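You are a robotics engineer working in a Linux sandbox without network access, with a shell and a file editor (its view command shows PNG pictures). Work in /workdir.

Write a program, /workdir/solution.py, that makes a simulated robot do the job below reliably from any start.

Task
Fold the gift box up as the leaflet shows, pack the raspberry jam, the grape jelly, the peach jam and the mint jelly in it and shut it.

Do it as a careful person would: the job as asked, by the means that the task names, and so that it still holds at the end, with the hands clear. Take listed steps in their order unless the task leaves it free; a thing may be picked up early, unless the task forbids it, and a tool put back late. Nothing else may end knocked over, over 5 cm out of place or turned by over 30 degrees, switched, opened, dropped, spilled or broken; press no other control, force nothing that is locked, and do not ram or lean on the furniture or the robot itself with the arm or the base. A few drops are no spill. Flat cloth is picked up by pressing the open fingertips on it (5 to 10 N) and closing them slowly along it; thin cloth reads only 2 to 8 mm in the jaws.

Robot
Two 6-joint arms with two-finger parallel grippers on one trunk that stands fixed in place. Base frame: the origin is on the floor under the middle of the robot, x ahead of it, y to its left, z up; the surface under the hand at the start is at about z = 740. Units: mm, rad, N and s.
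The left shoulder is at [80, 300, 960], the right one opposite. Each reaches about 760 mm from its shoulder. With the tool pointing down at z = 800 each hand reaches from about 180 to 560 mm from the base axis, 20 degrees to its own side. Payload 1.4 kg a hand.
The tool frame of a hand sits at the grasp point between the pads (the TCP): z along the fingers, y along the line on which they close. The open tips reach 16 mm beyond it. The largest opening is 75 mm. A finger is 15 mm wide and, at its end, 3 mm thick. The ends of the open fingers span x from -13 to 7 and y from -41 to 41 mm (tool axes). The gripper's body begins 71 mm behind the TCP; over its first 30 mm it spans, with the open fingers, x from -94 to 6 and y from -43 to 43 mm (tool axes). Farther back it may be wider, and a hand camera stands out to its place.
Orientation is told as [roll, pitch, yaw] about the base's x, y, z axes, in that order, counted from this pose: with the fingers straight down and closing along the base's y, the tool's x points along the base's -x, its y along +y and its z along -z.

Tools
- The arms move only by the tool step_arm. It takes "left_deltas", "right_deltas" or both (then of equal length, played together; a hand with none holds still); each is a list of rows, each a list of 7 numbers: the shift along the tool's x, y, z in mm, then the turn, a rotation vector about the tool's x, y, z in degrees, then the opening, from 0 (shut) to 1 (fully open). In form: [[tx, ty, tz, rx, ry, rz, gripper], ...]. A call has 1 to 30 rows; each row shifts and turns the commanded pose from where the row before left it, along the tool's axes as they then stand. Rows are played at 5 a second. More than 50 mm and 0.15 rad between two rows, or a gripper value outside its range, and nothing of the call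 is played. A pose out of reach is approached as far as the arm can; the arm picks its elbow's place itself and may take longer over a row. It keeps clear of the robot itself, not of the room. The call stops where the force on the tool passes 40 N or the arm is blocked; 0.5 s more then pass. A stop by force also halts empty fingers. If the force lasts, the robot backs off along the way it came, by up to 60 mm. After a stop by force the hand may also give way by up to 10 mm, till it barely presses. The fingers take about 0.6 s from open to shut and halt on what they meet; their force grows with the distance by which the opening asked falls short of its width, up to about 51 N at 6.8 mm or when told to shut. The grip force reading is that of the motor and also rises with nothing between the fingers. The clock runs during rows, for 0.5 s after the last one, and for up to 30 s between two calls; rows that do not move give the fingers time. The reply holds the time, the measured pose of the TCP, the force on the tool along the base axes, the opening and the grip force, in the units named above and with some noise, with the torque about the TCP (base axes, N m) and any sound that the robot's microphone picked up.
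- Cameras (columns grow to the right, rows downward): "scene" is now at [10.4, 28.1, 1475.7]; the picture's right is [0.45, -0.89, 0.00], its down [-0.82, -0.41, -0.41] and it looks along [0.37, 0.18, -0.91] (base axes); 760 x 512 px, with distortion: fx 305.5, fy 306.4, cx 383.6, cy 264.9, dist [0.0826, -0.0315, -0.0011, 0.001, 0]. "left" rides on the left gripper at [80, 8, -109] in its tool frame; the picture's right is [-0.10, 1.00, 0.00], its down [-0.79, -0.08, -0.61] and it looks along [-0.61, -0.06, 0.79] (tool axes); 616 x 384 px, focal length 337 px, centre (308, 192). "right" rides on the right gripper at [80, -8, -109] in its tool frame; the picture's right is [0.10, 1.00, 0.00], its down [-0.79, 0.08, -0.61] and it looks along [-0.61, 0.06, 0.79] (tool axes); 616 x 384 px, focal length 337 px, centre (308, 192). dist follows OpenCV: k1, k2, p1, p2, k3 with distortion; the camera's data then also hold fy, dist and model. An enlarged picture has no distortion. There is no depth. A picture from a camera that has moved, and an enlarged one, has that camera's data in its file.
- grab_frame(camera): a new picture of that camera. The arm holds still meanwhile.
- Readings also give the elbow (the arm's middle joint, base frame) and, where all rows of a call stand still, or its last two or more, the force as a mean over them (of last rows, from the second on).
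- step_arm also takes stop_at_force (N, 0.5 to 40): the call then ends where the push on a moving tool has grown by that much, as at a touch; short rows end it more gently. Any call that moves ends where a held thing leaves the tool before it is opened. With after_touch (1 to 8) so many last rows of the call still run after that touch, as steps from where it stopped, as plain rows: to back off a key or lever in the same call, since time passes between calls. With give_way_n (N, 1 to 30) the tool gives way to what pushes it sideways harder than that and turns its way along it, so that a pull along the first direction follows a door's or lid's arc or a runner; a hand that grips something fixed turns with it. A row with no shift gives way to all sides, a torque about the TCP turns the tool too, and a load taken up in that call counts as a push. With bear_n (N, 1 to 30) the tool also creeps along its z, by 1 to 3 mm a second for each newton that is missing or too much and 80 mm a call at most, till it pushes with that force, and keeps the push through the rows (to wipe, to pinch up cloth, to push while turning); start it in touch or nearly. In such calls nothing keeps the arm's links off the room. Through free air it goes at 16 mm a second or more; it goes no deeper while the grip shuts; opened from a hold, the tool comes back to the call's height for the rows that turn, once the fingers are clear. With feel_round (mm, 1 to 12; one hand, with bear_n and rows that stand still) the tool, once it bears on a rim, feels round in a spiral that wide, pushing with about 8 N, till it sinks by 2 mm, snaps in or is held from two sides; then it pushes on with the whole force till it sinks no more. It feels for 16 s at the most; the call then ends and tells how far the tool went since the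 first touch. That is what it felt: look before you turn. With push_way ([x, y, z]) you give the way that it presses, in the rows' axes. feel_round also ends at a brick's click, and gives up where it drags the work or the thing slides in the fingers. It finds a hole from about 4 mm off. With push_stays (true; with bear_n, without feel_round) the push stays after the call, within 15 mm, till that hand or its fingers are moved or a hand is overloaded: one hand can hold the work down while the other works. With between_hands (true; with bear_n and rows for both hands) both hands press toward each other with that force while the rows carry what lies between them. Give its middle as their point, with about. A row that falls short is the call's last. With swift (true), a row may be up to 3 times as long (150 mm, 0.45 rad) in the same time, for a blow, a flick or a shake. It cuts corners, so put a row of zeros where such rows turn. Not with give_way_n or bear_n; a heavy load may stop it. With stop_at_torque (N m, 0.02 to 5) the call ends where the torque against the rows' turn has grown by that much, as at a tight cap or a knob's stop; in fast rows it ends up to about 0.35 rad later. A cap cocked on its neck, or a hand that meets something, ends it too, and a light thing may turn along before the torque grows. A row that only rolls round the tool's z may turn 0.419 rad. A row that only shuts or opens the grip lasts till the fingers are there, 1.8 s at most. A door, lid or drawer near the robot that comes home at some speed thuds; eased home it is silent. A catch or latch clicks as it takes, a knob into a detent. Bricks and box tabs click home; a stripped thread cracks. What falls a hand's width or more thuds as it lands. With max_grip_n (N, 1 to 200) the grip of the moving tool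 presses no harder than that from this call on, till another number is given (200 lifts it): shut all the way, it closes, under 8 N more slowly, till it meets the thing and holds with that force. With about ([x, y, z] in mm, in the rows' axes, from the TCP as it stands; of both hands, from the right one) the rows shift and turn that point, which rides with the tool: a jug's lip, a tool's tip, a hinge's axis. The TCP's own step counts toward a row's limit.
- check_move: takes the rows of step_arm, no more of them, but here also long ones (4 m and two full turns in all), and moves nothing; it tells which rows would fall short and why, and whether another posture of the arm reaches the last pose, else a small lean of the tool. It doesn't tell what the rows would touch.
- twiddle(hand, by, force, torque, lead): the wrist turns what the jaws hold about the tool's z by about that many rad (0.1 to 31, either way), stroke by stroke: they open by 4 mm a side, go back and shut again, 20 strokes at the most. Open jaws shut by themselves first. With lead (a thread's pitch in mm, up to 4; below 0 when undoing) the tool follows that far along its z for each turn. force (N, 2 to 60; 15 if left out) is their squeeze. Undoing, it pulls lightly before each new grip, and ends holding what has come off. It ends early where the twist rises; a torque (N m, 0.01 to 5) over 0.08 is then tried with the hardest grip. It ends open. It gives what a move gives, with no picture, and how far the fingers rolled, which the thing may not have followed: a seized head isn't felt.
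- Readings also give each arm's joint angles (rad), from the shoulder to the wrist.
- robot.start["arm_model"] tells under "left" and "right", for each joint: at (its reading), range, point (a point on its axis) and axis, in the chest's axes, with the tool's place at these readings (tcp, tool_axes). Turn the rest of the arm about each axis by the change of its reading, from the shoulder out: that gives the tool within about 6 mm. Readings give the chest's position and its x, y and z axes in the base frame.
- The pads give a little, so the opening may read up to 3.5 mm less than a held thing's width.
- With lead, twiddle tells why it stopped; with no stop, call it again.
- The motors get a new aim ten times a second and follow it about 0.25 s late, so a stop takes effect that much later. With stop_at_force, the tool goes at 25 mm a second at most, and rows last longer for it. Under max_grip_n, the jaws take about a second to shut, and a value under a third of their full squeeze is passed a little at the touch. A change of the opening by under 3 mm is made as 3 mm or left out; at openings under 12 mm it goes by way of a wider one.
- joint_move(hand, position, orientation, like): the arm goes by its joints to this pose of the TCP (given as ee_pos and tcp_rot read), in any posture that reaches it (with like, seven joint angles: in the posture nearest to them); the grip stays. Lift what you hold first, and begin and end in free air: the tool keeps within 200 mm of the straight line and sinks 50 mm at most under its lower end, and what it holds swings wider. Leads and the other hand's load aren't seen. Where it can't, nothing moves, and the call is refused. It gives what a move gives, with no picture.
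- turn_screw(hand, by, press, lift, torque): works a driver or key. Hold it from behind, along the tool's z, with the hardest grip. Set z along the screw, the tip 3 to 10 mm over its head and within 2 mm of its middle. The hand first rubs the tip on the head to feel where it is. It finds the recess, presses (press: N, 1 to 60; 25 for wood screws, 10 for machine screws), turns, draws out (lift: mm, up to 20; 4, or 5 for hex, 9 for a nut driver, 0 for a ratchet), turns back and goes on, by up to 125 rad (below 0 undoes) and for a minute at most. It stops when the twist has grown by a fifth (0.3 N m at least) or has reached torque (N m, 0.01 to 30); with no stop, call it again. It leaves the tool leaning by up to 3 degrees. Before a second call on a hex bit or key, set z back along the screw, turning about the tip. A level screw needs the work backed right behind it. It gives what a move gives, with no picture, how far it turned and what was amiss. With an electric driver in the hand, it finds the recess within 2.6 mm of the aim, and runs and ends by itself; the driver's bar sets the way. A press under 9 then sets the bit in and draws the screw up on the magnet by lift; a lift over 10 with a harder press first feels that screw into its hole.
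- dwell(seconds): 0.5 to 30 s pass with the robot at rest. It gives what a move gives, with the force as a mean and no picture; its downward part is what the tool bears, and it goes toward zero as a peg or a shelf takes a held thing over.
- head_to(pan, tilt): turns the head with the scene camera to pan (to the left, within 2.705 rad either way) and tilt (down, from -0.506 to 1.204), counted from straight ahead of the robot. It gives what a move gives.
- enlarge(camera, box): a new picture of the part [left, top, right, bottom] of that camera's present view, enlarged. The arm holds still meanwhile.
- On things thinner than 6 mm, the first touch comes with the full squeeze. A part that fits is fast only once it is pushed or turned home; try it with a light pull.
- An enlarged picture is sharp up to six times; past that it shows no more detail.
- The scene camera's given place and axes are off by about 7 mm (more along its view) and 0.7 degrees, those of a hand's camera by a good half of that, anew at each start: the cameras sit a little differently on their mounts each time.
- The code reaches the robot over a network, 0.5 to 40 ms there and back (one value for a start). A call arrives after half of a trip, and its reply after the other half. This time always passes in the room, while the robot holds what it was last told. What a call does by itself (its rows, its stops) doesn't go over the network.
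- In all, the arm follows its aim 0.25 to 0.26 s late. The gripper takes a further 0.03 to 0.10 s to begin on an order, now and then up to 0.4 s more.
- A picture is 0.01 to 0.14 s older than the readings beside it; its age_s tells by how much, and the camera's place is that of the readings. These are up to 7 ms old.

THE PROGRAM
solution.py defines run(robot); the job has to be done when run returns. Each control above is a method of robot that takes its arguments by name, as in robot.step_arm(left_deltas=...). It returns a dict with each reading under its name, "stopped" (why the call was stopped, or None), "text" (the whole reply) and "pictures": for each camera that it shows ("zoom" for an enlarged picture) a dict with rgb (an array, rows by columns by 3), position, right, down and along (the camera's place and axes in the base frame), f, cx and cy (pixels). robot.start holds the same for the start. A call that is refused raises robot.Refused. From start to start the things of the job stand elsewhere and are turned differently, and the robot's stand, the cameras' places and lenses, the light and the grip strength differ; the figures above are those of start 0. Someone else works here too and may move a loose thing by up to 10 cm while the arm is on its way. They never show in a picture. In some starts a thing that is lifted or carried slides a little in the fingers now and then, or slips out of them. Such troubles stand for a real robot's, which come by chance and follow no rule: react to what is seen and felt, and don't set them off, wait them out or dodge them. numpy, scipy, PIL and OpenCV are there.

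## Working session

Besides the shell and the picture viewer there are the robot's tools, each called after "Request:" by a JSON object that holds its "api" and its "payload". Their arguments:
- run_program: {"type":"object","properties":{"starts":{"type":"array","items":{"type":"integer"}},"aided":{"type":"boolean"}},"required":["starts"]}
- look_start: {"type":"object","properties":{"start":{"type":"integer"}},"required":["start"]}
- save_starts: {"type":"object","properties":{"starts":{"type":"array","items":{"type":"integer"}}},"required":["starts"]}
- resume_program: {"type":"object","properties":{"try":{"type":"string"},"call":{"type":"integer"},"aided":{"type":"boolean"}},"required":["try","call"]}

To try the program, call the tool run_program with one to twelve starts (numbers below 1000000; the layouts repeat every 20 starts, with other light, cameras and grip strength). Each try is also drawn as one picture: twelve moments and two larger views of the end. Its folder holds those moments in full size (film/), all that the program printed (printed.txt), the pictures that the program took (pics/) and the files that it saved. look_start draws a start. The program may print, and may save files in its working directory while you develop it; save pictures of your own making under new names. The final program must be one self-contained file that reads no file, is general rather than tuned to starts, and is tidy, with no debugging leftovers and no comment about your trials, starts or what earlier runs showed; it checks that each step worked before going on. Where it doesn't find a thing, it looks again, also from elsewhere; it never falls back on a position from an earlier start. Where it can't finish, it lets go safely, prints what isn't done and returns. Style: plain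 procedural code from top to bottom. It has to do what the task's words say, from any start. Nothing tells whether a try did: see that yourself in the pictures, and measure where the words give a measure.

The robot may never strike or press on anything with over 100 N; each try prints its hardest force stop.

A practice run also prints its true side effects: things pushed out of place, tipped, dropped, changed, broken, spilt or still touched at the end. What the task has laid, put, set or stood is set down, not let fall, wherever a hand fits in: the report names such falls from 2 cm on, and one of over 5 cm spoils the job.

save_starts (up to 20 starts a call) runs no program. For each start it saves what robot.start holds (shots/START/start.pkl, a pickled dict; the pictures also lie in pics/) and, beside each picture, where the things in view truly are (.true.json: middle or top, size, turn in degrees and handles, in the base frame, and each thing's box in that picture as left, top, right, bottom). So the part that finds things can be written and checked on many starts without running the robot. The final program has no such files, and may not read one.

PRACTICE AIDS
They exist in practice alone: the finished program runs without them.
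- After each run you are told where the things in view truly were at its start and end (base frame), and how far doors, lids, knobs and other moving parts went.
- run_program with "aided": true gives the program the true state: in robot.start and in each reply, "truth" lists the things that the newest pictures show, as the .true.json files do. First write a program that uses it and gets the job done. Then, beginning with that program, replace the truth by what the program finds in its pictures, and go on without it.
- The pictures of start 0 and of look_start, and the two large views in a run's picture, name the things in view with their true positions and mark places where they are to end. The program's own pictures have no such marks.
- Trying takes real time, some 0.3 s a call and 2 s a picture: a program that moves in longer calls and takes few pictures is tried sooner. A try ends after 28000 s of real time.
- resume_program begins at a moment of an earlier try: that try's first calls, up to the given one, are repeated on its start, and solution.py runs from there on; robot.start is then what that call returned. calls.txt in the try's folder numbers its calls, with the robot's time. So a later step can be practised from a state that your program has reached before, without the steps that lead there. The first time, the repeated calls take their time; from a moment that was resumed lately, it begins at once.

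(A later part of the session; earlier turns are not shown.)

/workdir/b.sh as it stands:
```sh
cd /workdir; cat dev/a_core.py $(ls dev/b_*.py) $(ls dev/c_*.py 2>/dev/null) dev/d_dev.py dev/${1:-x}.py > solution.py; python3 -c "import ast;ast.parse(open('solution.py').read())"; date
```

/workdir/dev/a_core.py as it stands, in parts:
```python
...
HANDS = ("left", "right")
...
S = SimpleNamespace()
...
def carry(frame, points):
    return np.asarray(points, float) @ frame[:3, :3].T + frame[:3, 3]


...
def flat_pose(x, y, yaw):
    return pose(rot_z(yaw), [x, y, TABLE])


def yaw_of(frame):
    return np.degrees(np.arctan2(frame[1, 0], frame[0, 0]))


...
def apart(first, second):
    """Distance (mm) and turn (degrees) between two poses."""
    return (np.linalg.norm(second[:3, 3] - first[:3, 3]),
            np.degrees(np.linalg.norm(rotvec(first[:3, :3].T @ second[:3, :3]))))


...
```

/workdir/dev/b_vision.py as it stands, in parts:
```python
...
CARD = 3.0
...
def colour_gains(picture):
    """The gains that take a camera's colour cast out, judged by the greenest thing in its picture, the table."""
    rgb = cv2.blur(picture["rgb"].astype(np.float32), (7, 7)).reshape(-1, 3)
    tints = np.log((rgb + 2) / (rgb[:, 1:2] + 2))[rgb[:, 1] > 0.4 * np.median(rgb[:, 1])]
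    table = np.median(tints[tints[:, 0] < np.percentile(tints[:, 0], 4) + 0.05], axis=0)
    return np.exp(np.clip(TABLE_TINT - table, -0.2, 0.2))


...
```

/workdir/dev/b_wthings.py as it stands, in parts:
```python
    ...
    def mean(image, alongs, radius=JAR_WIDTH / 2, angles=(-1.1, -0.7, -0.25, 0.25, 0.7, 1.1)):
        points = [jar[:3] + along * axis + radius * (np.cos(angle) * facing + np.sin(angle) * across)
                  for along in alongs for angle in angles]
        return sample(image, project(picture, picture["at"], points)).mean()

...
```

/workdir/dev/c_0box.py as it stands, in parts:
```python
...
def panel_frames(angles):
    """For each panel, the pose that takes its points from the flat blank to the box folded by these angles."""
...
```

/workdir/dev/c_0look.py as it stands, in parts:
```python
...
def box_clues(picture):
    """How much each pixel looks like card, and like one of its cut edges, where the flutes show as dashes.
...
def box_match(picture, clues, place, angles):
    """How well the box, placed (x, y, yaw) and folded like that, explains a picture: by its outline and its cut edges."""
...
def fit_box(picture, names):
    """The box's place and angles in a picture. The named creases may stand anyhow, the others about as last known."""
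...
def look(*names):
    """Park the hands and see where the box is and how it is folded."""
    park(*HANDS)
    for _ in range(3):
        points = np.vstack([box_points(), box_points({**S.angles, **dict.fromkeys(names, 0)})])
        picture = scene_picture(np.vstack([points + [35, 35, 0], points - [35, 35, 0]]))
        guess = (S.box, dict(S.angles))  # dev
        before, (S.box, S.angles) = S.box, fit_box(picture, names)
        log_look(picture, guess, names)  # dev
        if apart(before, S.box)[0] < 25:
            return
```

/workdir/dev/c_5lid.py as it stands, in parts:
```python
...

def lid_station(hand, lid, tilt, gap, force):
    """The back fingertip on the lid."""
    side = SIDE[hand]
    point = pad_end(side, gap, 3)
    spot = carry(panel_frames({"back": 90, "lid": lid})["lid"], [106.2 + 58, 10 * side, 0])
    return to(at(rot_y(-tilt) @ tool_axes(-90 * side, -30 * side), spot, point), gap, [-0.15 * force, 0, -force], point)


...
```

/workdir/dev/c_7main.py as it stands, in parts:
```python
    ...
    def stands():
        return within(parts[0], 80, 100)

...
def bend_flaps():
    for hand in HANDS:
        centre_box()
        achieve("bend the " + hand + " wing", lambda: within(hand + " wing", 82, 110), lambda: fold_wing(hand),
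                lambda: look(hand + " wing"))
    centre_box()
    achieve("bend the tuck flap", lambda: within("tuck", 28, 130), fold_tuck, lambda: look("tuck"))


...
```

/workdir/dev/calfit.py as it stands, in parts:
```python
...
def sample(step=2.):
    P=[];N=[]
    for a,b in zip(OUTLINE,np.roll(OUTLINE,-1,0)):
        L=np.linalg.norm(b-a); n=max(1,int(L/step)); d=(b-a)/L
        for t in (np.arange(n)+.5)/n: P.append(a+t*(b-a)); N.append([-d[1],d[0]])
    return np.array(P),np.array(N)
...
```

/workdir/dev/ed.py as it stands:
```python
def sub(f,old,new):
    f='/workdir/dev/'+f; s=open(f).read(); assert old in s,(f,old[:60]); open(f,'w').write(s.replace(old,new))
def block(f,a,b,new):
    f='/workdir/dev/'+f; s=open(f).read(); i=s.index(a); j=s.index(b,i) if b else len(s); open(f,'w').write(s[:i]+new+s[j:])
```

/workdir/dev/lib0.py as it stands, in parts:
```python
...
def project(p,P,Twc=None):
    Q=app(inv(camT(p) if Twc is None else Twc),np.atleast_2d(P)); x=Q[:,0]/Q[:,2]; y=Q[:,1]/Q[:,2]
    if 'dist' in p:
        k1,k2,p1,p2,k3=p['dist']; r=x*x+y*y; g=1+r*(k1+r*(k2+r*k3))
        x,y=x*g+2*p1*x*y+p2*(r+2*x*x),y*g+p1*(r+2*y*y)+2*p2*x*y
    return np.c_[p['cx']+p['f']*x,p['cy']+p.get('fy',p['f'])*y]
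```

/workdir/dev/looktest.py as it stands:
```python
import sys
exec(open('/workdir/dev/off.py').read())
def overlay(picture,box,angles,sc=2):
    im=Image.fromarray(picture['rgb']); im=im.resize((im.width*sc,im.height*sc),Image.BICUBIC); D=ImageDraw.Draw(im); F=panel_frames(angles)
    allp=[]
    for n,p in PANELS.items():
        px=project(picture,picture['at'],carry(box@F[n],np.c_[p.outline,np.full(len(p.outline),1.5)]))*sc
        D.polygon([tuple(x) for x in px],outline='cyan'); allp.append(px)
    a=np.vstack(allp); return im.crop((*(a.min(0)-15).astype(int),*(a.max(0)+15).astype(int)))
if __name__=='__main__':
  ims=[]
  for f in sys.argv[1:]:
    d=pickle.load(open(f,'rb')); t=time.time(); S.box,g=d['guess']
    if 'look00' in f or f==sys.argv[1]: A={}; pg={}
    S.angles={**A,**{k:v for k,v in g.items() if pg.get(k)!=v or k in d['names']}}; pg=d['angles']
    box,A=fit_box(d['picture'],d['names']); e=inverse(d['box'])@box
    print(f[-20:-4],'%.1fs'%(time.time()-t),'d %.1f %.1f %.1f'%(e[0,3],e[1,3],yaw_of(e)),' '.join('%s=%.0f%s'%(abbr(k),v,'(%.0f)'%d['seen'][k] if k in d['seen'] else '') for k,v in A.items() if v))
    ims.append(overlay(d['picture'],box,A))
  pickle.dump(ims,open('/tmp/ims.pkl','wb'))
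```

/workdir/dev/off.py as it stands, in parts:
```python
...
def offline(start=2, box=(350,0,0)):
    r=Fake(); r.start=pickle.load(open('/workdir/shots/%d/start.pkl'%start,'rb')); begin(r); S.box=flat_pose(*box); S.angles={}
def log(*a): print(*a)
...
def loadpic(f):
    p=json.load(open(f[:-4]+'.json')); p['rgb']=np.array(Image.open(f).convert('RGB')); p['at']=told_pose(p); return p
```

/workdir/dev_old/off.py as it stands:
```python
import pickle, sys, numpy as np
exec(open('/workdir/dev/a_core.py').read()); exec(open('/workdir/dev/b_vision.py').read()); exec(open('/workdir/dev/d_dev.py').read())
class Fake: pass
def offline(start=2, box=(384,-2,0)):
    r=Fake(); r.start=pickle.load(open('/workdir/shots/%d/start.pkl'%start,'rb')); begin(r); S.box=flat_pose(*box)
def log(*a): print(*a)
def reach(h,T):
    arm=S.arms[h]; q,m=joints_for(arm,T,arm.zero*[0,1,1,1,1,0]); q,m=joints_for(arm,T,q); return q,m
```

```bash
cd /workdir; cat dev/lookall.py; ls runs/07*/look_*.pkl | wc -l; nproc; cat dev/c_0box.py
```

```text
"""refit every saved look of some runs, in sequence; prints those that are off"""
import sys, os
os.environ['OMP_NUM_THREADS']='1'
exec(open('/workdir/dev/looktest.py').read().split("if __name__")[0])
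from multiprocessing import Pool
cv2.setNumThreads(1)
def one(run):
    vars(S).update(pickle.load(open(run+'/cal.pkl','rb')))
    S.drawings=S.leaflet[sample(redness(S.wide), project(S.wide, S.wide["at"], S.leaflet)) > 0.12]
    calls={l.split()[2]:int(l.split()[4]) for l in open(run+'/log.txt') if 'SAVED' in l}
    last=lambda k:max([v for n,v in calls.items() if n.startswith(k)],default=1e9)
    out=[]; A={}; pg={}; errs=[]
    for f in sorted(glob.glob(run+'/look_*.pkl')):
        n=int(f[-8:-4]); d=pickle.load(open(f,'rb')); S.box,g=d['guess']; S.locked={}
        if n>last('lock_the_left'): S.locked=dict.fromkeys(["front"] + [hand + part for hand in HANDS for part in (" front ear", " outer")], 90)
        if S.locked and (n>last('set_the_back') or 'set_the_back_wall_upright0' not in calls): S.locked.update(dict.fromkeys(["back", "left back ear", "right back ear"], 90))
        if not ALL and not S.locked: continue
        S.angles={**A,**{k:v for k,v in g.items() if pg.get(k)!=v or k in d['names']}}; pg=d['angles']; t=time.time()
        box,A=fit_box(d['picture'],d['names']); e=inverse(d['box'])@box; errs.append([e[0,3],e[1,3],yaw_of(e)])
        out.append((f[-20:-4]+' %.1fs '%(time.time()-t),errs[-1],' '.join('%s=%.0f%s'%(abbr(k),v,'(%.0f)'%d['seen'][k] if k in d['seen'] else '') for k,v in A.items() if k in d['names'] or k in('lid','tuck') and v>4 or k in d['seen'] and abs(d['seen'][k]-v)>10),
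                   max([abs(d['seen'][k]-v) for k,v in A.items() if k in d['seen'] and 'top' not in k and 'inner' not in k],default=0)))
    med=np.median(errs,axis=0) if errs else 0
    return ['%s n=%d drawings %d'%(run,len(out),len(S.drawings))]+[a+v3(np.array(e)-med)+' '+s for a,e,s,w in out if 'tuck' in s or np.abs(np.array(e)-med).max()>3 or w>10]
ALL=sys.argv[1]=='all'
with Pool(int(os.cpu_count())) as p:
    for r in p.map(one,sys.argv[2:]): print('\n'.join(r))
791
2


# ---------------------------------------------------------------- the box

def mirrored(half):
    return half + [(x, -y) for x, y in half[::-1]]


def spread_over(outline, step=12):
    """Points on the flat blank along an outline and inside it."""
    corners = np.array(outline, np.float32)
    xs, ys = (np.arange(low + step / 2, high, step) for low, high in zip(corners.min(0), corners.max(0)))
    inside = [(x, y) for x in xs for y in ys if cv2.pointPolygonTest(corners, (float(x), float(y)), False) > 0]
    points = np.vstack([along_outline(corners, step)[0], corners, *inside])
    return np.c_[points, np.full(len(points), CARD / 2)]


def make_panels():
    """Each panel's parent, a point and the axis of its crease, and its outline on the flat blank."""
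    notch = [(-95.8, 0.1), (-96.6, 4), (-98.8, 7.4), (-102.2, 9.7), (-106.2, 10.5)]
    corner = [(185.8, 108), (224, 108), (234, 105.5), (241, 99), (244.5, 90), (245, 84)]
    panels = {
        "floor": (None, (41.5, 0), (0, 1), mirrored([(-41.5, 123.3), (41.5, 123.3)])),
        "front": ("floor", (-41.5, 0), (0, 1), mirrored(notch + [(-106.2, 120), (-41.5, 120)])),
        "back": ("floor", (41.5, 0), (0, -1), mirrored([(41.5, 120), (106.2, 120)])),
        "lid": ("back", (106.2, 0), (0, -1), mirrored([(106.2, 112), (185.8, 112)])),
        "tuck": ("lid", (185.8, 0), (0, -1), mirrored(corner))}
    ear = [(45, 120), (45, 154), (48.8, 157.5), (88.8, 157.5), (104, 132.5), (104.5, 120)]
    wing = [(109, 112), (109, 121.3), (112.5, 131), (120, 143.5), (131, 156), (142.5, 168.5), (160.5, 168.5), (180, 113.3),
            (180, 112)]
    inner = [(39.5, 195.1), (36.3, 258.3), (9, 258.3), (8, 261.3)]
    for hand, side in SIDE.items():
        for name, parent, crease, outline in (
                ("front ear", "front", 120, [(-x, y) for x, y in ear]),
                ("back ear", "back", 120, ear),
                ("wing", "lid", 112, wing),
                ("outer", "floor", 123.3, [(-43.3, 123.3), (-43.3, 188.3), (43.3, 188.3), (43.3, 123.3)]),
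                ("top", hand + " outer", 188.3, [(-39.5, 188.3), (-39.5, 195.1), (39.5, 195.1), (39.5, 188.3)]),
                ("inner", hand + " top", 195.1, inner + [(-x, y) for x, y in inner[::-1]])):
            panels[hand + " " + name] = (parent, (0, side * crease), (side, 0), [(x, side * y) for x, y in outline])
    return {name: SimpleNamespace(parent=parent, point=np.r_[point, CARD / 2], axis=np.r_[axis, 0.0],
                                  outline=np.array(outline, float), grid=spread_over(outline))
            for name, (parent, point, axis, outline) in panels.items()}


PANELS = make_panels()


def panel_frames(angles):
    """For each panel, the pose that takes its points from the flat blank to the box folded by these angles."""
    frames = {None: np.eye(4)}
    for name, panel in PANELS.items():
        axes = turn(panel.axis * np.radians(angles.get(name, 0)))
        frames[name] = frames[panel.parent] @ pose(axes, panel.point - axes @ panel.point)
    return frames


def tool_axes(yaw=0, lean_y=0, lean_x=0):
    """Fingers down, turned by yaw, then leant so that the tips point toward the box's +y and +x by these angles."""
    return rot_x(lean_y) @ rot_y(-lean_x) @ rot_z(yaw) @ DOWN


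def at(axes, place, point=TIP):
    """The pose with these axes that puts a point of the tool at a place, all in the box's frame."""
    return S.box @ pose(axes, np.asarray(place, float) - axes @ np.asarray(point, float))
```

```bash
cd /workdir; cat dev/a_core.py
```

```text
"""Fold a roll-end gift box, pack four jars in it and shut it.

Frames: "room" is the base frame as the cameras see it; "box" has its origin on the table under the
middle of the box's floor, x toward the lid, y to the left and z up. Lengths are mm, angles degrees
unless they are joint angles or rotation vectors.
"""
import re
from contextlib import suppress
from functools import partial
from types import SimpleNamespace

import cv2
import numpy as np
from scipy.ndimage import map_coordinates
from scipy.optimize import least_squares, linear_sum_assignment
from scipy.spatial import cKDTree
from scipy.spatial.transform import Rotation

HANDS = ("left", "right")
SIDE = {"left": 1, "right": -1}
JOINTS = [0, 1, 3, 4, 5, 6]
TABLE = 740.0
DOWN = np.diag([-1.0, 1.0, -1.0])
FULL_GAP = 75.0
TIP_Z = 16.0
TIP = (0.0, 0.0, TIP_Z)

S = SimpleNamespace()


class Trouble(Exception):
    """A step could not be done."""


# ---------------------------------------------------------------- geometry

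def turn(vector):
    vector = np.asarray(vector, float)
    angle = np.linalg.norm(vector)
    if angle < 1e-12:
        return np.eye(3)
    x, y, z = vector / angle
    cross = np.array([[0, -z, y], [z, 0, -x], [-y, x, 0]])
    return np.eye(3) + np.sin(angle) * cross + (1 - np.cos(angle)) * (cross @ cross)


def rotvec(matrix):
    return Rotation.from_matrix(matrix).as_rotvec()


def rot_x(degrees):
    return turn([np.radians(degrees), 0, 0])


def rot_y(degrees):
    return turn([0, np.radians(degrees), 0])


def rot_z(degrees):
    return turn([0, 0, np.radians(degrees)])


def pose(axes=np.eye(3), place=(0, 0, 0)):
    matrix = np.eye(4)
    matrix[:3, :3] = axes
    matrix[:3, 3] = place
    return matrix


def inverse(frame):
    return pose(frame[:3, :3].T, -frame[:3, :3].T @ frame[:3, 3])


def carry(frame, points):
    return np.asarray(points, float) @ frame[:3, :3].T + frame[:3, 3]


def unit(vector):
    vector = np.asarray(vector, float)
    return vector / np.linalg.norm(vector, axis=-1, keepdims=True)


def nearest_rotation(matrix):
    u, _, v = np.linalg.svd(matrix)
    return u @ v


def flat_pose(x, y, yaw):
    return pose(rot_z(yaw), [x, y, TABLE])


def yaw_of(frame):
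    return np.degrees(np.arctan2(frame[1, 0], frame[0, 0]))


def between(first, second, share):
    axes = first[:3, :3] @ turn(share * rotvec(first[:3, :3].T @ second[:3, :3]))
    return pose(axes, first[:3, 3] + share * (second[:3, 3] - first[:3, 3]))


def apart(first, second):
    """Distance (mm) and turn (degrees) between two poses."""
    return (np.linalg.norm(second[:3, 3] - first[:3, 3]),
            np.degrees(np.linalg.norm(rotvec(first[:3, :3].T @ second[:3, :3]))))


# ---------------------------------------------------------------- arm model

# What an arm's calibration holds: joint offsets, sag per N m, shift and lean of its foot, and the
# turn and shift of its camera on the mount. First the usual value, then the usual spread.
OFFSET, SAG, FOOT, LEAN, EYE_TURN, EYE_SHIFT = (slice(0, 6), slice(6, 12), slice(12, 15), slice(15, 18),
                                                slice(18, 21), slice(21, 24))
USUAL = np.r_[np.zeros(6), 0, 0.04, 0.12, 0.45, 0.45, 0.3, np.zeros(12)]
SPREAD = np.r_[[3.0] * 6, 0.01, 0.05, 0.1, 0.15, 0.15, 0.15, [12.0] * 3, 0.4, 0.6, 0.4, [0.4] * 3, [4.0] * 3]
STIFFNESS = np.array([250.0, 300.0, 300.0, 14.0, 14.0, 10.0])


def load_arm(start, hand):
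    model = start["arm_model"][hand]
    chest = np.round(start["chest position"])
    return SimpleNamespace(
        zero=np.array(model["at"])[JOINTS], limits=np.array(model["range"])[JOINTS],
        points=np.array(model["point"])[JOINTS] + chest, axes=unit(np.array(model["axis"])[JOINTS]),
        tool=pose(nearest_rotation(np.array(model["tool_axes"]).T), np.array(model["tcp"]) + chest),
        fit=USUAL.copy(), eye=None, views=[], tips=[], lens=None, aim=None, sent=None, joints=None, bias=None, gap=FULL_GAP,
        load=None, taken_from=None)


def chain(arm, joints):
    """The tool's pose and each joint's point and axis by the maker's model."""
    axes, place, points, directions = np.eye(3), np.zeros(3), [], []
    for point, axis, angle in zip(arm.points, arm.axes, joints - arm.zero):
        points.append(axes @ point + place)
        directions.append(axes @ axis)
        step = turn(axis * angle)
        place = place + axes @ (point - step @ point)
        axes = axes @ step
    return pose(axes, place) @ arm.tool, np.array(points), np.array(directions)


def weight_torques(arm, joints):
    tool, points, axes = chain(arm, joints)
    middles = np.array([points[0], (points[1] + points[2]) / 2, (points[2] + points[3]) / 2, points[4], points[5],
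                        carry(tool, [-35, 0, -90])])
    weights = np.array([0, 1.3, 1.0, 0.45, 0.4, 0.7]) * 9.81e-3
    arms = (weights[None, :, None] * (middles[None] - points[:, None]) * np.triu(np.ones((6, 6)))[..., None]).sum(1)
    return axes[:, 1] * arms[:, 0] - axes[:, 0] * arms[:, 1]


def foot_pose(arm, fit):
    return pose(turn(np.radians(fit[LEAN])), arm.points[0] + fit[FOOT]) @ pose(place=-arm.points[0])


def joint_error(fit, torques):
    return np.radians(fit[OFFSET] + fit[SAG] * torques)


def true_pose(arm, joints, fit=None, torques=None):
    """Where the tool really is at these joint readings."""
    fit = arm.fit if fit is None else fit
    torques = weight_torques(arm, joints) if torques is None else torques
    return foot_pose(arm, fit) @ chain(arm, joints + joint_error(fit, torques))[0]


def solve(arm, target, joints, limits):
    """Joint angles that put the maker's model at the target, and what is left of the way there."""
    scale = np.array([1, 1, 1, 150, 150, 150.0])
    joints = joints.copy()
    for _ in range(40):
        tool, points, axes = chain(arm, joints)
        miss = np.r_[target[:3, 3] - tool[:3, 3], rotvec(target[:3, :3] @ tool[:3, :3].T)] * scale
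        if np.linalg.norm(miss) < 0.03:
            break
        jacobian = np.vstack([np.cross(axes, tool[:3, 3] - points).T, axes.T]) * scale[:, None]
        step = np.linalg.solve(jacobian.T @ jacobian + 4 * np.eye(6), jacobian.T @ miss)
        joints = np.clip(joints + step * min(1, 0.4 / np.abs(step).max()), limits[:, 0], limits[:, 1])
    return joints, np.linalg.norm(miss)


def joints_for(arm, target, near=None):
    """Joint readings at which the tool really is at the target, and by how much it misses."""
    near = arm.joints if near is None else near
    error = joint_error(arm.fit, weight_torques(arm, near))
    limits = arm.limits + error[:, None] + [0.02, -0.02]
    limits[2, 0] = 0.35
    joints, miss = solve(arm, inverse(foot_pose(arm, arm.fit)) @ target, near + error, limits)
    return joints - joint_error(arm.fit, weight_torques(arm, joints - error)), miss


def read_pose(hand):
    axes = Rotation.from_euler("xyz", S.reply[hand + "_tcp_rot"]).as_matrix() @ DOWN
    return pose(axes, S.reply[hand + "_ee_pos"])


def read_joints(hand):
    arm = S.arms[hand]
    return solve(arm, read_pose(hand), np.array(S.reply[hand + "_joint angles"])[JOINTS], arm.limits + [-1, 1])[0]


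def load_torques(arm, joints, force, torque=(0, 0, 0), point=(0, 0, 0)):
    """Joint torques (N m) from a force at a point of the tool and a torque, both along the room's axes."""
    tool, points, axes = chain(arm, joints)
    return np.cross(axes, carry(tool, point) - points) @ force / 1000 + axes @ torque


def tool_now(hand, loaded=False):
    arm, joints = S.arms[hand], read_joints(hand)
    torques = weight_torques(arm, joints)
    if loaded:
        torques = torques + load_torques(arm, joints, S.reply[hand + "_force"], S.reply[hand + "_wrist_torque"])
    return true_pose(arm, joints, torques=torques)


def strain(hand, target, force, point=TIP):
    """How far to overshoot each joint so that the tool, held at the target by what it touches, pushes with that force."""
    arm = S.arms[hand]
    torques = load_torques(arm, joints_for(arm, target)[0], S.box[:3, :3] @ force, point=point)
    return torques * (1 / STIFFNESS + np.radians(arm.fit[SAG]))


def trail(hand):
    """How far each joint stays behind what it was told."""
    arm = S.arms[hand]
    return arm.joints + arm.bias - read_joints(hand)


def gap_now(hand):
    return S.reply[hand + "_finger_gap"]


def felt(hand):
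    """The force on the tool along the box's axes."""
    return S.box[:3, :3].T @ S.reply[hand + "_force"]


def take_stock(hand):
    """Start the commands afresh from where the hand stands."""
    arm = S.arms[hand]
    arm.joints, arm.bias, arm.sent, arm.aim = read_joints(hand), np.zeros(6), read_pose(hand), tool_now(hand)


# ---------------------------------------------------------------- motion

def note(reply):
    """Keep the newest readings, and all that was said and heard."""
    S.reply = {**S.reply, **reply}
    S.heard += reply["text"]
    return reply


def wait(seconds):
    note(S.robot.dwell(seconds=seconds))


def row_toward(hand, frame, gap, bias):
    """The next row of a hand's command, which keeps just clear of the trunk."""
    arm = S.arms[hand]
    arm.aim, arm.gap, arm.bias = frame, gap, bias
    arm.joints, miss = joints_for(arm, frame)
    asked = np.clip(arm.joints + bias, arm.limits[:, 0] + 0.01, arm.limits[:, 1] - 0.01)
    if miss > 3: log("MISS", hand, miss, arm.joints)  # dev
    if miss > 40:
        raise Trouble("the " + hand + " arm can't reach there")
    step = inverse(arm.sent) @ pose(place=[np.clip(4 - trunk_room(hand, asked), 0, 14), 0, 0]) @ chain(arm, asked)[0]
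    shift, spin = step[:3, 3], rotvec(step[:3, :3])
    share = min(1, 49.5 / (np.linalg.norm(shift) + 1e-9), 0.149 / (np.linalg.norm(spin) + 1e-9))
    arm.sent = arm.sent @ pose(turn(share * spin), share * shift)
    return [round(float(value), 4) for value in (*(share * shift), *np.degrees(share * spin), np.clip(gap / FULL_GAP, 0, 1))]


def send(paths, options):
    """Send one call's rows. Returns why it ended early, or None."""
    states, rows = {hand: [dict(vars(S.arms[hand]))] for hand in paths}, {hand + "_deltas": [] for hand in paths}
    try:
        for hand, path in paths.items():
            for entry in path:
                rows[hand + "_deltas"].append(row_toward(hand, *entry))
                states[hand].append(dict(vars(S.arms[hand])))
        reply = note(S.robot.step_arm(**rows, **options))
    except (Trouble, S.robot.Refused) as reason:
        for hand in paths:
            vars(S.arms[hand]).update(states[hand][0])
        raise Trouble(str(reason))
    short = re.search(r"\w+ hand out of reach.*?row (\d+).*", reply["text"])
    for hand in HANDS:
        halted = reply["stopped"] and (hand in paths or "(" + hand + " hand)" in reply["stopped"])
        if halted or hand + " hand out of reach" in reply["text"]:
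            take_stock(hand)
        elif short and hand in paths:
            vars(S.arms[hand]).update(states[hand][int(short.group(1))])
    return reply["stopped"] or (short and short.group())


def play(paths, **options):
    """Play paths {hand: [(pose, gap, bias), ...]}, one entry a row.

    A call also ends where card slips from between the fingers, where a row falls short, and where a hand that only
    holds the box down is overloaded; then the rest is played. Any other stop is trouble.
    """
    length, first, halts = max(len(path) for path in paths.values()), 0, 0
    paths = {hand: path + path[-1:] * (length - len(path)) for hand, path in paths.items()}
    while first < length:
        holds = {hand: (arm.aim, arm.gap, 0.7 * arm.bias) for hand, arm in S.arms.items() if hand not in paths}
        halt = send({hand: path[first:first + 30] for hand, path in paths.items()}, options)
        if not halt:
            first += 30
            continue
        log("STOP", halt[:200 if "reach" in halt else 110])
        row = re.search(r"row (\d+)", halt)
        holders = [hand for hand in holds if "(" + hand + " hand)" in halt]
        slipped = "left the tool" in halt and not any(S.arms[hand].load for hand in paths)
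        halts += not slipped
        if not row or halts > 3 or not (slipped or holders or "out of reach" in halt):
            raise Trouble(halt)
        for hand in holders:
            play({hand: [holds[hand]] * 2})
        first += int(row.group(1)) - ("out of reach" not in halt)


def to(frame=None, gap=None, push=None, point=TIP, bias=None, pace=None):
    """A station of a path: a pose, a finger gap, and a push (box axes, at a point of the tool) or a joint bias."""
    return SimpleNamespace(frame=frame, gap=gap, push=push, point=point, bias=bias, pace=pace)


def line(hand, stations, pace=25.0, spin=7.0):
    """Rows along straight lines through stations or bare poses."""
    arm = S.arms[hand]
    here, gap, bias, rows = arm.aim, arm.gap, arm.bias, []
    for station in stations:
        station = to(station) if isinstance(station, np.ndarray) else station
        there = here if station.frame is None else station.frame
        new_gap = gap if station.gap is None else station.gap
        new_bias = np.zeros(6) if station.bias is None else station.bias
        if station.push is not None:
            new_bias = new_bias + strain(hand, there, station.push, station.point)
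        distance, angle = apart(here, there)
        count = int(np.ceil(max(distance / (station.pace or pace), angle / spin, abs(new_gap - gap) / 25,
                                np.abs(new_bias - bias).max() / 0.05, 1)))
        for share in np.arange(1, count + 1) / count:
            rows.append((between(here, there, share), gap + share * (new_gap - gap), bias + share * (new_bias - bias)))
        here, gap, bias = there, new_gap, new_bias
    return rows


def other(hand):
    return HANDS[hand == "left"]


def raised(frame, height):
    return pose(place=[0, 0, height]) @ frame


def backed(frame, distance):
    return frame @ pose(place=[0, 0, -distance])


def both(stations, pace=25.0, spin=7.0, **options):
    """Move both hands at once through stations(hand)."""
    play({hand: line(hand, stations(hand), pace, spin) for hand in HANDS}, **options)


def go(hand, *stations, pace=25.0, **options):
    play({hand: line(hand, stations, pace)}, **options)


def begin(robot):
    S.robot, S.reply, S.heard = robot, robot.start, ""
    S.box, S.angles, S.locked = None, {}, {}
    S.jars, S.lying, S.missed, S.packed = {}, None, None, []
    S.leaflet = S.drawings = np.zeros((0, 3))
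    S.arms = {hand: load_arm(robot.start, hand) for hand in HANDS}
    for hand in HANDS:
        take_stock(hand)
```

```bash
cd /workdir; cat dev/looktest.py; cat > /tmp/t1.py <<'E'
exec(open('/workdir/dev/off.py').read())
offline(10,(392,0,0))
S.gains={'scene':colour_gains({'rgb':np.array(Image.open('/workdir/runs/078_start210/pics/000_scene.png').convert('RGB'))})}
p=loadpic('/workdir/runs/078_start210/pics/578_zoom.png'); p['rgb']=np.uint8(np.clip(p['rgb']*S.gains['scene']+.5,0,255))
print(p['rgb'].shape,p['f'])
S.locked=dict.fromkeys(["front","back"] + [hand + part for hand in HANDS for part in (" front ear"," back ear", " outer")], 90)
S.angles={**S.locked,'left wing':95,'right wing':95,'tuck':60,'lid':1}
box,A=fit_box(p,('tuck',)); print(box[:2,3],yaw_of(box),{k:round(v) for k,v in A.items() if k not in S.locked})
c=box_clues(p)
for a in range(0,130,5): print(a,round(box_match(p,c,(*box[:2,3],yaw_of(box)),{**A,'tuck':a})),end='; ')
Image.fromarray(np.vstack([p['rgb'],np.uint8(np.dstack([c[1]]*3)*255)])).save('/tmp/a.png')
E
python3 /tmp/t1.py
```

```text
import sys
exec(open('/workdir/dev/off.py').read())
def overlay(picture,box,angles,sc=2):
    im=Image.fromarray(picture['rgb']); im=im.resize((im.width*sc,im.height*sc),Image.BICUBIC); D=ImageDraw.Draw(im); F=panel_frames(angles)
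    allp=[]
    for n,p in PANELS.items():
        px=project(picture,picture['at'],carry(box@F[n],np.c_[p.outline,np.full(len(p.outline),1.5)]))*sc
        D.polygon([tuple(x) for x in px],outline='cyan'); allp.append(px)
    a=np.vstack(allp); return im.crop((*(a.min(0)-15).astype(int),*(a.max(0)+15).astype(int)))
if __name__=='__main__':
  ims=[]
  for f in sys.argv[1:]:
    d=pickle.load(open(f,'rb')); t=time.time(); S.box,g=d['guess']
    if 'look00' in f or f==sys.argv[1]: A={}; pg={}
    S.angles={**A,**{k:v for k,v in g.items() if pg.get(k)!=v or k in d['names']}}; pg=d['angles']
    box,A=fit_box(d['picture'],d['names']); e=inverse(d['box'])@box
    print(f[-20:-4],'%.1fs'%(time.time()-t),'d %.1f %.1f %.1f'%(e[0,3],e[1,3],yaw_of(e)),' '.join('%s=%.0f%s'%(abbr(k),v,'(%.0f)'%d['seen'][k] if k in d['seen'] else '') for k,v in A.items() if v))
    ims.append(overlay(d['picture'],box,A))
  pickle.dump(ims,open('/tmp/ims.pkl','wb'))
(511, 760, 3) 1556.1
[383.4   9.4] -1.5000000000000002 {'lid': 1, 'tuck': 68, 'left wing': 98, 'right wing': 95, 'left top': 83, 'left inner': 97, 'right top': 83, 'right inner': 97, 'floor': 0}
0 27990; 5 29314; 10 30787; 15 32400; 20 34035; 25 35694; 30 37361; 35 36387; 40 36374; 45 36375; 50 36370; 55 36392; 60 36413; 65 36465; 70 36776; 75 36405; 80 36402; 85 36395; 90 36417; 95 36459; 100 36507; 105 36612; 110 36637; 115 36720; 120 36719; 125 36719; 
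```

View /tmp/a.png

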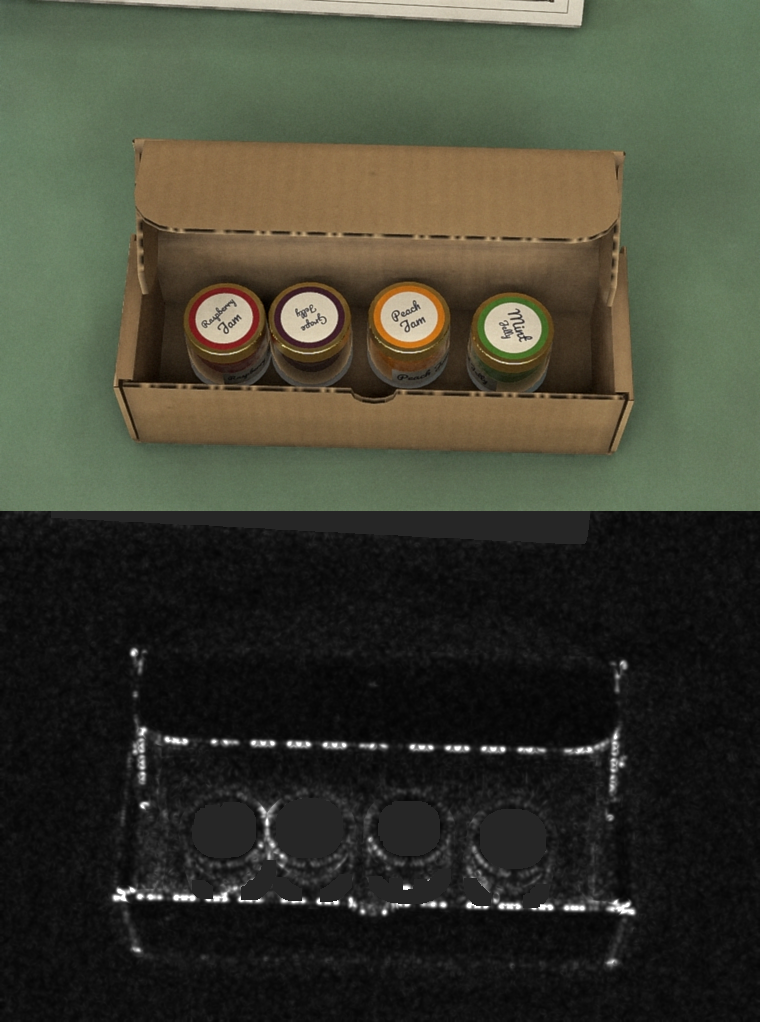

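```bash
cd /workdir; cat > /tmp/t2.py <<'E'
import os
os.environ['OMP_NUM_THREADS']='1'
exec(open('/workdir/dev/off.py').read())
offline(10,(392,0,0))
def edge_profile(p,box,A,angles):
    d=box_clues(p)[1]; out=[]
    edge=np.array([[245,y,1.5] for y in np.arange(-84,85,2.)])
    for a in angles:
        out.append(sample(d,project(p,p['at'],carry(box@panel_frames({**A,'tuck':a})['tuck'],edge))).mean())
    return np.array(out)
angles=np.arange(-10,126,1.)
for f in sorted(glob.glob('/workdir/runs/0[67]*/look_*.pkl')):
    d=pickle.load(open(f,'rb'))
    if tuple(d['names'])!=('tuck',): continue
    pr=edge_profile(d['picture'],d['box'] if not d['seen'] else d['guess'][0],d['angles'],angles); k=pr.argmax()
    second=pr[np.abs(angles-angles[k])>10].max()
    print(f[14:-4],'fit %.0f lid %.0f'%(d['angles']['tuck'],d['angles'].get('lid',0)),'true %s %s'%(d['seen'].get('tuck'),d['seen'].get('lid')),'edge %.0f (%.2f, next %.2f)'%(angles[k],pr[k],second))
E
python3 /tmp/t2.py
```

```text
065_start58/look_0549 fit 70 lid 0 true None None edge 70 (0.55, next 0.15)
065_start65/look_0566 fit 68 lid 2 true None None edge 67 (0.61, next 0.14)
065_start73/look_0555 fit 72 lid 0 true None None edge 72 (0.56, next 0.07)
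065_start80/look_0524 fit 73 lid -1 true None None edge 66 (0.29, next 0.10)
065_start82/look_0512 fit 72 lid 0 true None None edge 71 (0.61, next 0.15)
065_start84/look_0559 fit 74 lid 0 true None None edge 72 (0.61, next 0.10)
065_start86/look_0536 fit 72 lid 0 true None None edge 71 (0.56, next 0.15)
065_start88/look_0555 fit 72 lid 0 true None None edge 72 (0.57, next 0.15)
065_start92/look_0539 fit 72 lid 0 true None None edge 71 (0.57, next 0.13)
065_start94/look_0533 fit 71 lid 0 true None None edge 71 (0.51, next 0.12)
065_start95/look_0559 fit 70 lid 0 true None None edge 70 (0.59, next 0.10)
065_start99/look_0564 fit 70 lid 0 true None None edge 69 (0.59, next 0.10)
070_start101/look_0591 fit 72 lid 1 true None None edge 71 (0.57, next 0.09)
070_start103/look_0557 fit 74 lid 0 true None None edge 68 (0.33, next 0.15)
070_start107/look_0575 fit 78 lid -1 true None None edge 75 (0.47, next 0.15)
070_start109/look_0539 fit 73 lid -1 true None None edge 71 (0.55, next 0.10)
070_start110/look_0562 fit 68 lid 1 true None None edge 67 (0.52, next 0.11)
070_start111/look_0580 fit 72 lid 0 true None None edge 71 (0.56, next 0.15)
070_start116/look_0585 fit 73 lid 0 true None None edge 67 (0.37, next 0.16)
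070_start117/look_0570 fit 72 lid 0 true None None edge 71 (0.57, next 0.15)
070_start120/look_0546 fit 72 lid 0 true None None edge 70 (0.34, next 0.06)
070_start125/look_0514 fit 72 lid 0 true None None edge 71 (0.53, next 0.10)
070_start133/look_0548 fit 73 lid -1 true None None edge 73 (0.61, next 0.07)
070_start138/look_0540 fit 73 lid 0 true None None edge 67 (0.38, next 0.15)
071_start142/look_0495 fit 70 lid 0 true None None edge 69 (0.53, next 0.09)
071_start144/look_0549 fit 72 lid 0 true None None edge 71 (0.61, next 0.14)
071_start145/look_0577 fit 72 lid -0 true None None edge 73 (0.59, next 0.09)
071_start146/look_0531 fit 32 lid 1 true None None edge 69 (0.62, next 0.16)
071_start146/look_0549 fit 76 lid 1 true None None edge 71 (0.27, next 0.17)
071_start148/look_0581 fit 54 lid 0 true None None edge 54 (0.58, next 0.15)
071_start152/look_0564 fit 69 lid 1 true None None edge 68 (0.57, next 0.10)
071_start154/look_0628 fit 74 lid -1 true None None edge 73 (0.54, next 0.12)
071_start155/look_0556 fit 72 lid 0 true None None edge 71 (0.60, next 0.09)
071_start158/look_0539 fit 72 lid 0 true None None edge 71 (0.60, next 0.15)
071_start159/look_0496 fit 72 lid 0 true None None edge 71 (0.56, next 0.11)
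071_start161/look_0525 fit 72 lid 0 true None None edge 71 (0.56, next 0.12)
077_start125/look_0540 fit 72 lid 0 true None None edge 71 (0.52, next 0.09)
077_start146/look_0568 fit 72 lid 0 true None None edge 71 (0.61, next 0.15)
077_start154/look_0582 fit 72 lid 0 true None None edge 71 (0.54, next 0.12)
077_start155/look_0570 fit 71 lid 1 true None None edge 69 (0.57, next 0.10)
077_start163/look_0532 fit 70 lid 0 true None None edge 60 (0.18, next 0.17)
077_start167/look_0527 fit 71 lid 0 true None None edge 70 (0.57, next 0.16)
077_start169/look_0601 fit 53 lid 0 true None None edge 52 (0.62, next 0.11)
077_start170/look_0561 fit 58 lid 1 true None None edge 44 (0.22, next 0.20)
077_start171/look_0641 fit 72 lid 0 true None None edge 71 (0.58, next 0.15)
077_start173/look_0600 fit 72 lid 0 true None None edge 74 (0.61, next 0.08)
077_start176/look_0525 fit 72 lid 0 true None None edge 71 (0.56, next 0.06)
077_start177/look_0554 fit 72 lid 0 true None None edge 73 (0.54, next 0.12)
```

```bash
cd /workdir; cat > /tmp/e.py <<'E'
exec(open('/workdir/dev/ed.py').read())
sub('c_0look.py','''    """Park the hands and see where the box is and how it is folded."""''','''    """Park the hands and see where the box is and how it is folded. Returns the picture."""''')
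sub('c_0look.py','''        if apart(before, S.box)[0] < 25:
            return
''','''        if apart(before, S.box)[0] < 25:
            break
    return picture
''')
sub('c_5lid.py','''def lid_station(hand, lid, tilt, gap, force):''','''def look_at_tuck():
    """Once bent, the tuck flap hardly shows in the box's outline, so its cut edge tells how it stands."""
    picture = look("tuck")
    dashes = cv2.GaussianBlur(box_clues(picture)[1], (0, 0), 2)
    edge = [[245, y, CARD / 2] for y in range(-84, 85, 2)]

    def shown(tuck):
        frame = S.box @ panel_frames({**S.angles, "tuck": tuck})["tuck"]
        return sample(dashes, project(picture, picture["at"], carry(frame, edge))).mean()

    S.angles["tuck"] = max(range(-10, 126), key=shown)
    log("tuck by edge", S.angles["tuck"], "%.2f" % shown(S.angles["tuck"]))


def lid_station(hand, lid, tilt, gap, force):''')
sub('c_7main.py','''fold_tuck, lambda: look("tuck"))''','''fold_tuck, look_at_tuck)''')
E
python3 /tmp/e.py; cat > /tmp/t3.py <<'E'
import os
os.environ['OMP_NUM_THREADS']='1'
exec(open('/workdir/dev/off.py').read())
offline(10,(392,0,0))
S.locked=dict.fromkeys(["front","back"] + [hand + part for hand in HANDS for part in (" front ear"," back ear", " outer")], 90)
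def look(*n):
    S.box,S.angles=fit_box(P,n); print('fit %.0f'%S.angles['tuck'],end=' '); return P
for f in ['071_start146/look_0531','071_start146/look_0549','077_start163/look_0532','077_start170/look_0561','065_start80/look_0524','070_start120/look_0546','070_start103/look_0557']:
    d=pickle.load(open('/workdir/runs/'+f+'.pkl','rb')); P=d['picture']; S.box,S.angles=d['guess']; print(f,end=' '); look_at_tuck()
S.gains={'scene':colour_gains({'rgb':np.array(Image.open('/workdir/runs/078_start210/pics/000_scene.png').convert('RGB'))})}
for n in ('539','561','578','586','593'):
    P=loadpic('/workdir/runs/078_start210/pics/%s_zoom.png'%n); P['rgb']=np.uint8(np.clip(P['rgb']*S.gains['scene']+.5,0,255))
    S.box=flat_pose(385,8,-1); S.angles={**S.locked,'left wing':95,'right wing':95,'tuck':60,'lid':1}; print(n,end=' '); look_at_tuck()
E
python3 /tmp/t3.py; for s in 200 201 202 203 204 205 206 207 208 209 211; do ls runs/078_start$s/film | tail -3 | tr '\n' ' '; echo; done
```

```text
071_start146/look_0531 fit 32 tuck by edge 69 0.50
071_start146/look_0549 fit 76 tuck by edge 76 0.52
077_start163/look_0532 fit 70 tuck by edge 70 0.48
077_start170/look_0561 fit 58 tuck by edge 57 0.51
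065_start80/look_0524 fit 73 tuck by edge 74 0.50
070_start120/look_0546 fit 72 tuck by edge 73 0.42
070_start103/look_0557 fit 74 tuck by edge 75 0.51
539 fit 1 tuck by edge 0 0.48
561 fit 1 tuck by edge 0 0.45
578 fit 31 tuck by edge 68 0.44
586 fit 68 tuck by edge 68 0.43
593 fit 68 tuck by edge 68 0.44
09_579s.png 10_679s.png 11_794s.png 
09_647s.png 10_796s.png 11_900s.png 
09_598s.png 10_701s.png 11_779s.png 
09_587s.png 10_724s.png 11_820s.png 
09_621s.png 10_725s.png 11_824s.png 
09_656s.png 10_770s.png 11_880s.png 
09_635s.png 10_745s.png 11_848s.png 
09_655s.png 10_808s.png 11_940s.png 
09_620s.png 10_725s.png 11_817s.png 
09_673s.png 10_834s.png 11_932s.png 
09_645s.png 10_756s.png 11_863s.png 
```

```bash
cd /workdir; python3 - <<'E'
from PIL import Image, ImageDraw
import glob
W=Image.new('RGB',(1500,1200))
for i,s in enumerate(range(200,212)):
    f=sorted(glob.glob('runs/078_start%d/pics/*_left.png'%s))[-1]
    z=sorted(glob.glob('runs/078_start%d/pics/*_zoom.png'%s))[-1]
    a=Image.open(f).resize((250,156)); b=Image.open(z).resize((250,168))
    im=Image.new('RGB',(500,300)); 
    im.paste(Image.open(f).resize((481,300)),(0,0)); im.paste(Image.open(z).resize((190,128)),(310,172))
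    ImageDraw.Draw(im).text((4,4),str(s),fill='yellow'); W.paste(im,(i%3*500,i//3*300))
W.save('/tmp/a.png')
E
grep -c "left the tool" runs/078_*/calls.txt | head -12; head -3 runs/078_start200/calls.txt
```

```text
runs/078_start200/calls.txt:0
runs/078_start201/calls.txt:0
runs/078_start202/calls.txt:0
runs/078_start203/calls.txt:0
runs/078_start204/calls.txt:0
runs/078_start205/calls.txt:0
runs/078_start206/calls.txt:0
runs/078_start207/calls.txt:0
runs/078_start208/calls.txt:0
runs/078_start209/calls.txt:0
runs/078_start210/calls.txt:0
runs/078_start211/calls.txt:0
1 1.3 s step_arm
2 2.6 s head_to
3 2.6 s grab_frame
```

View /tmp/a.png

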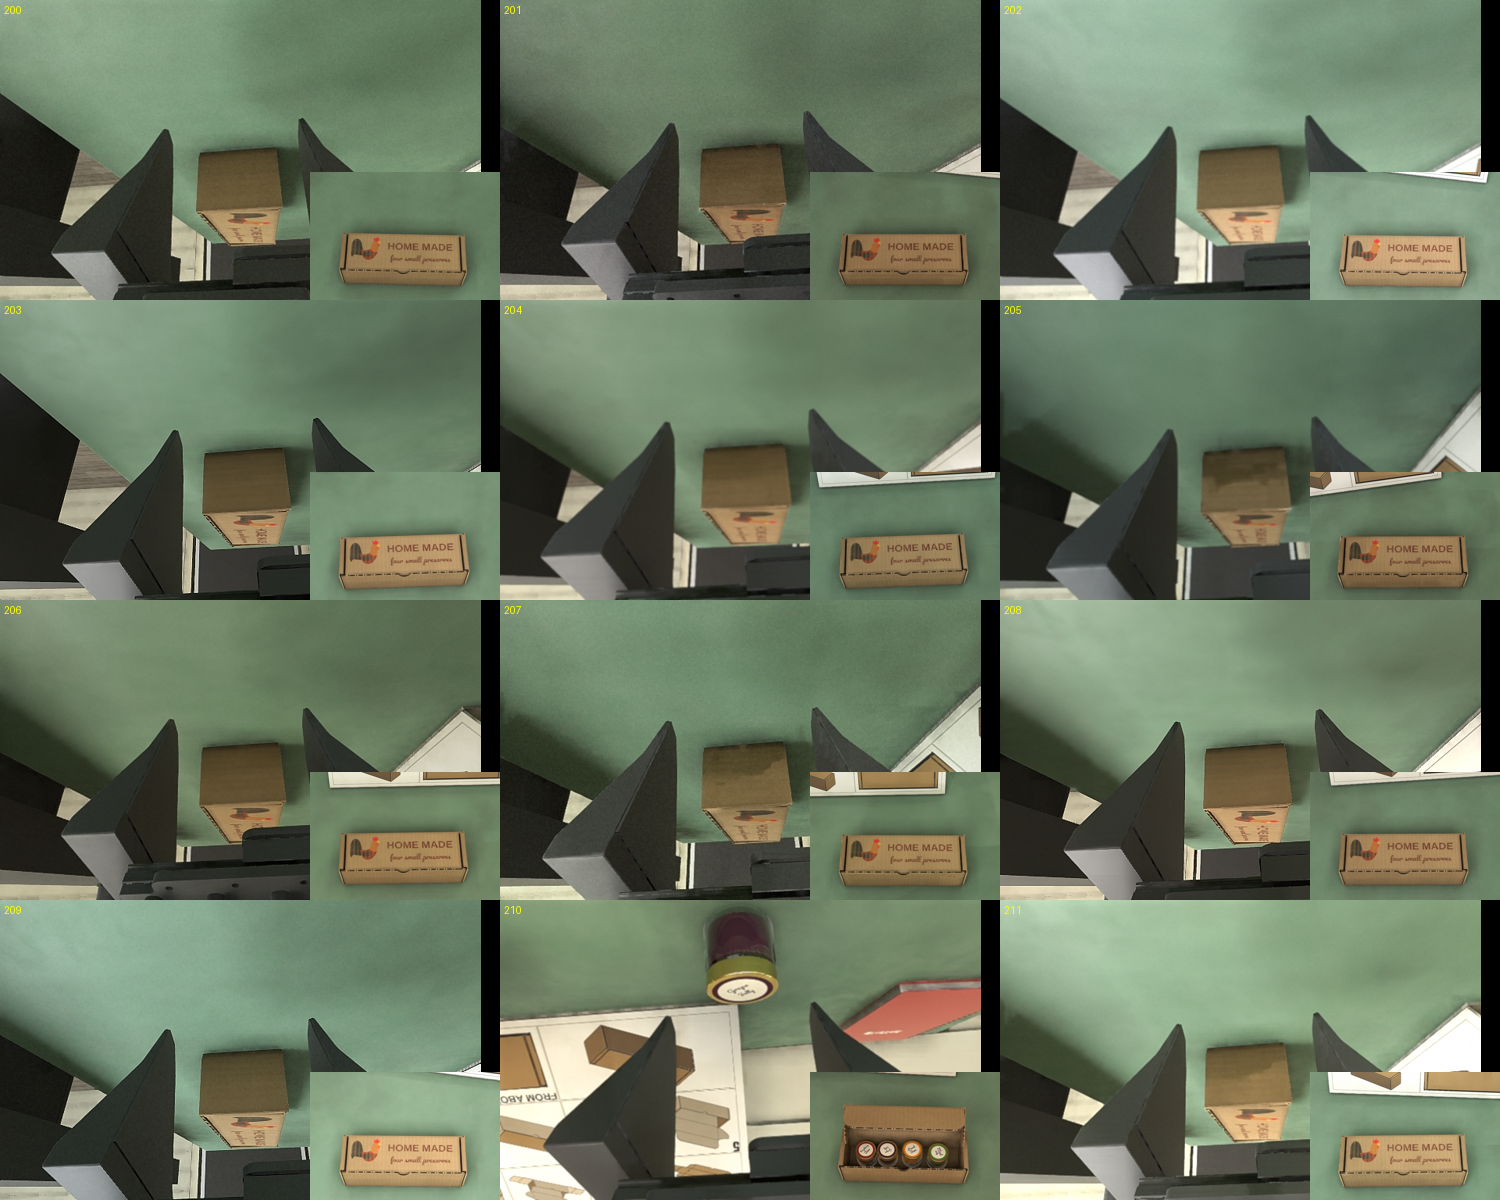

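```bash
cd /workdir; sh b.sh; python3 -c "import ast;ast.parse(open('solution.py').read())"; cat r.sh f.sh
```

```text
# r.sh prefix : one-screen digest of a batch
cd /workdir; date +%T
for d in runs/$1_*; do echo "## $d t=$(tail -n 1 $d/log.txt | awk '{print $1}') $(tail -n 2 $d/printed.txt | cut -c1-140 | tr '\n' '|')"
grep -E "===== .* [1-9]$|TROUBLE|STOP|ENDED|tight|MISS" $d/log.txt | grep -vE "STOP.*left the tool|front wall [12]$|all the jars [123]$" | sed 's/  */ /g; s/stopped in row//; s/the force on the tool passed its limit at//; s/(the readings.*//; s/out of reach, approached as far as the arm can//; s/=====/again:/; s/MISS \([a-z]*\).*/MISS \1/' | cut -c1-${2:-110} | awk '{k=$2 $3 $4 $5} k!=p{print} {p=k}' | head -${3:-14}; done
# f.sh run t0 t1 [width] : a stretch of a run's log
grep -v SAVED /workdir/runs/$1/log.txt | awk -v a=$2 -v b=$3 '$1>=a && $1<=b' | cut -c1-${4:-130} | sed 's/  */ /g; s/stopped in row//; s/: the held thing left.*/ slip/'
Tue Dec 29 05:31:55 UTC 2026
```

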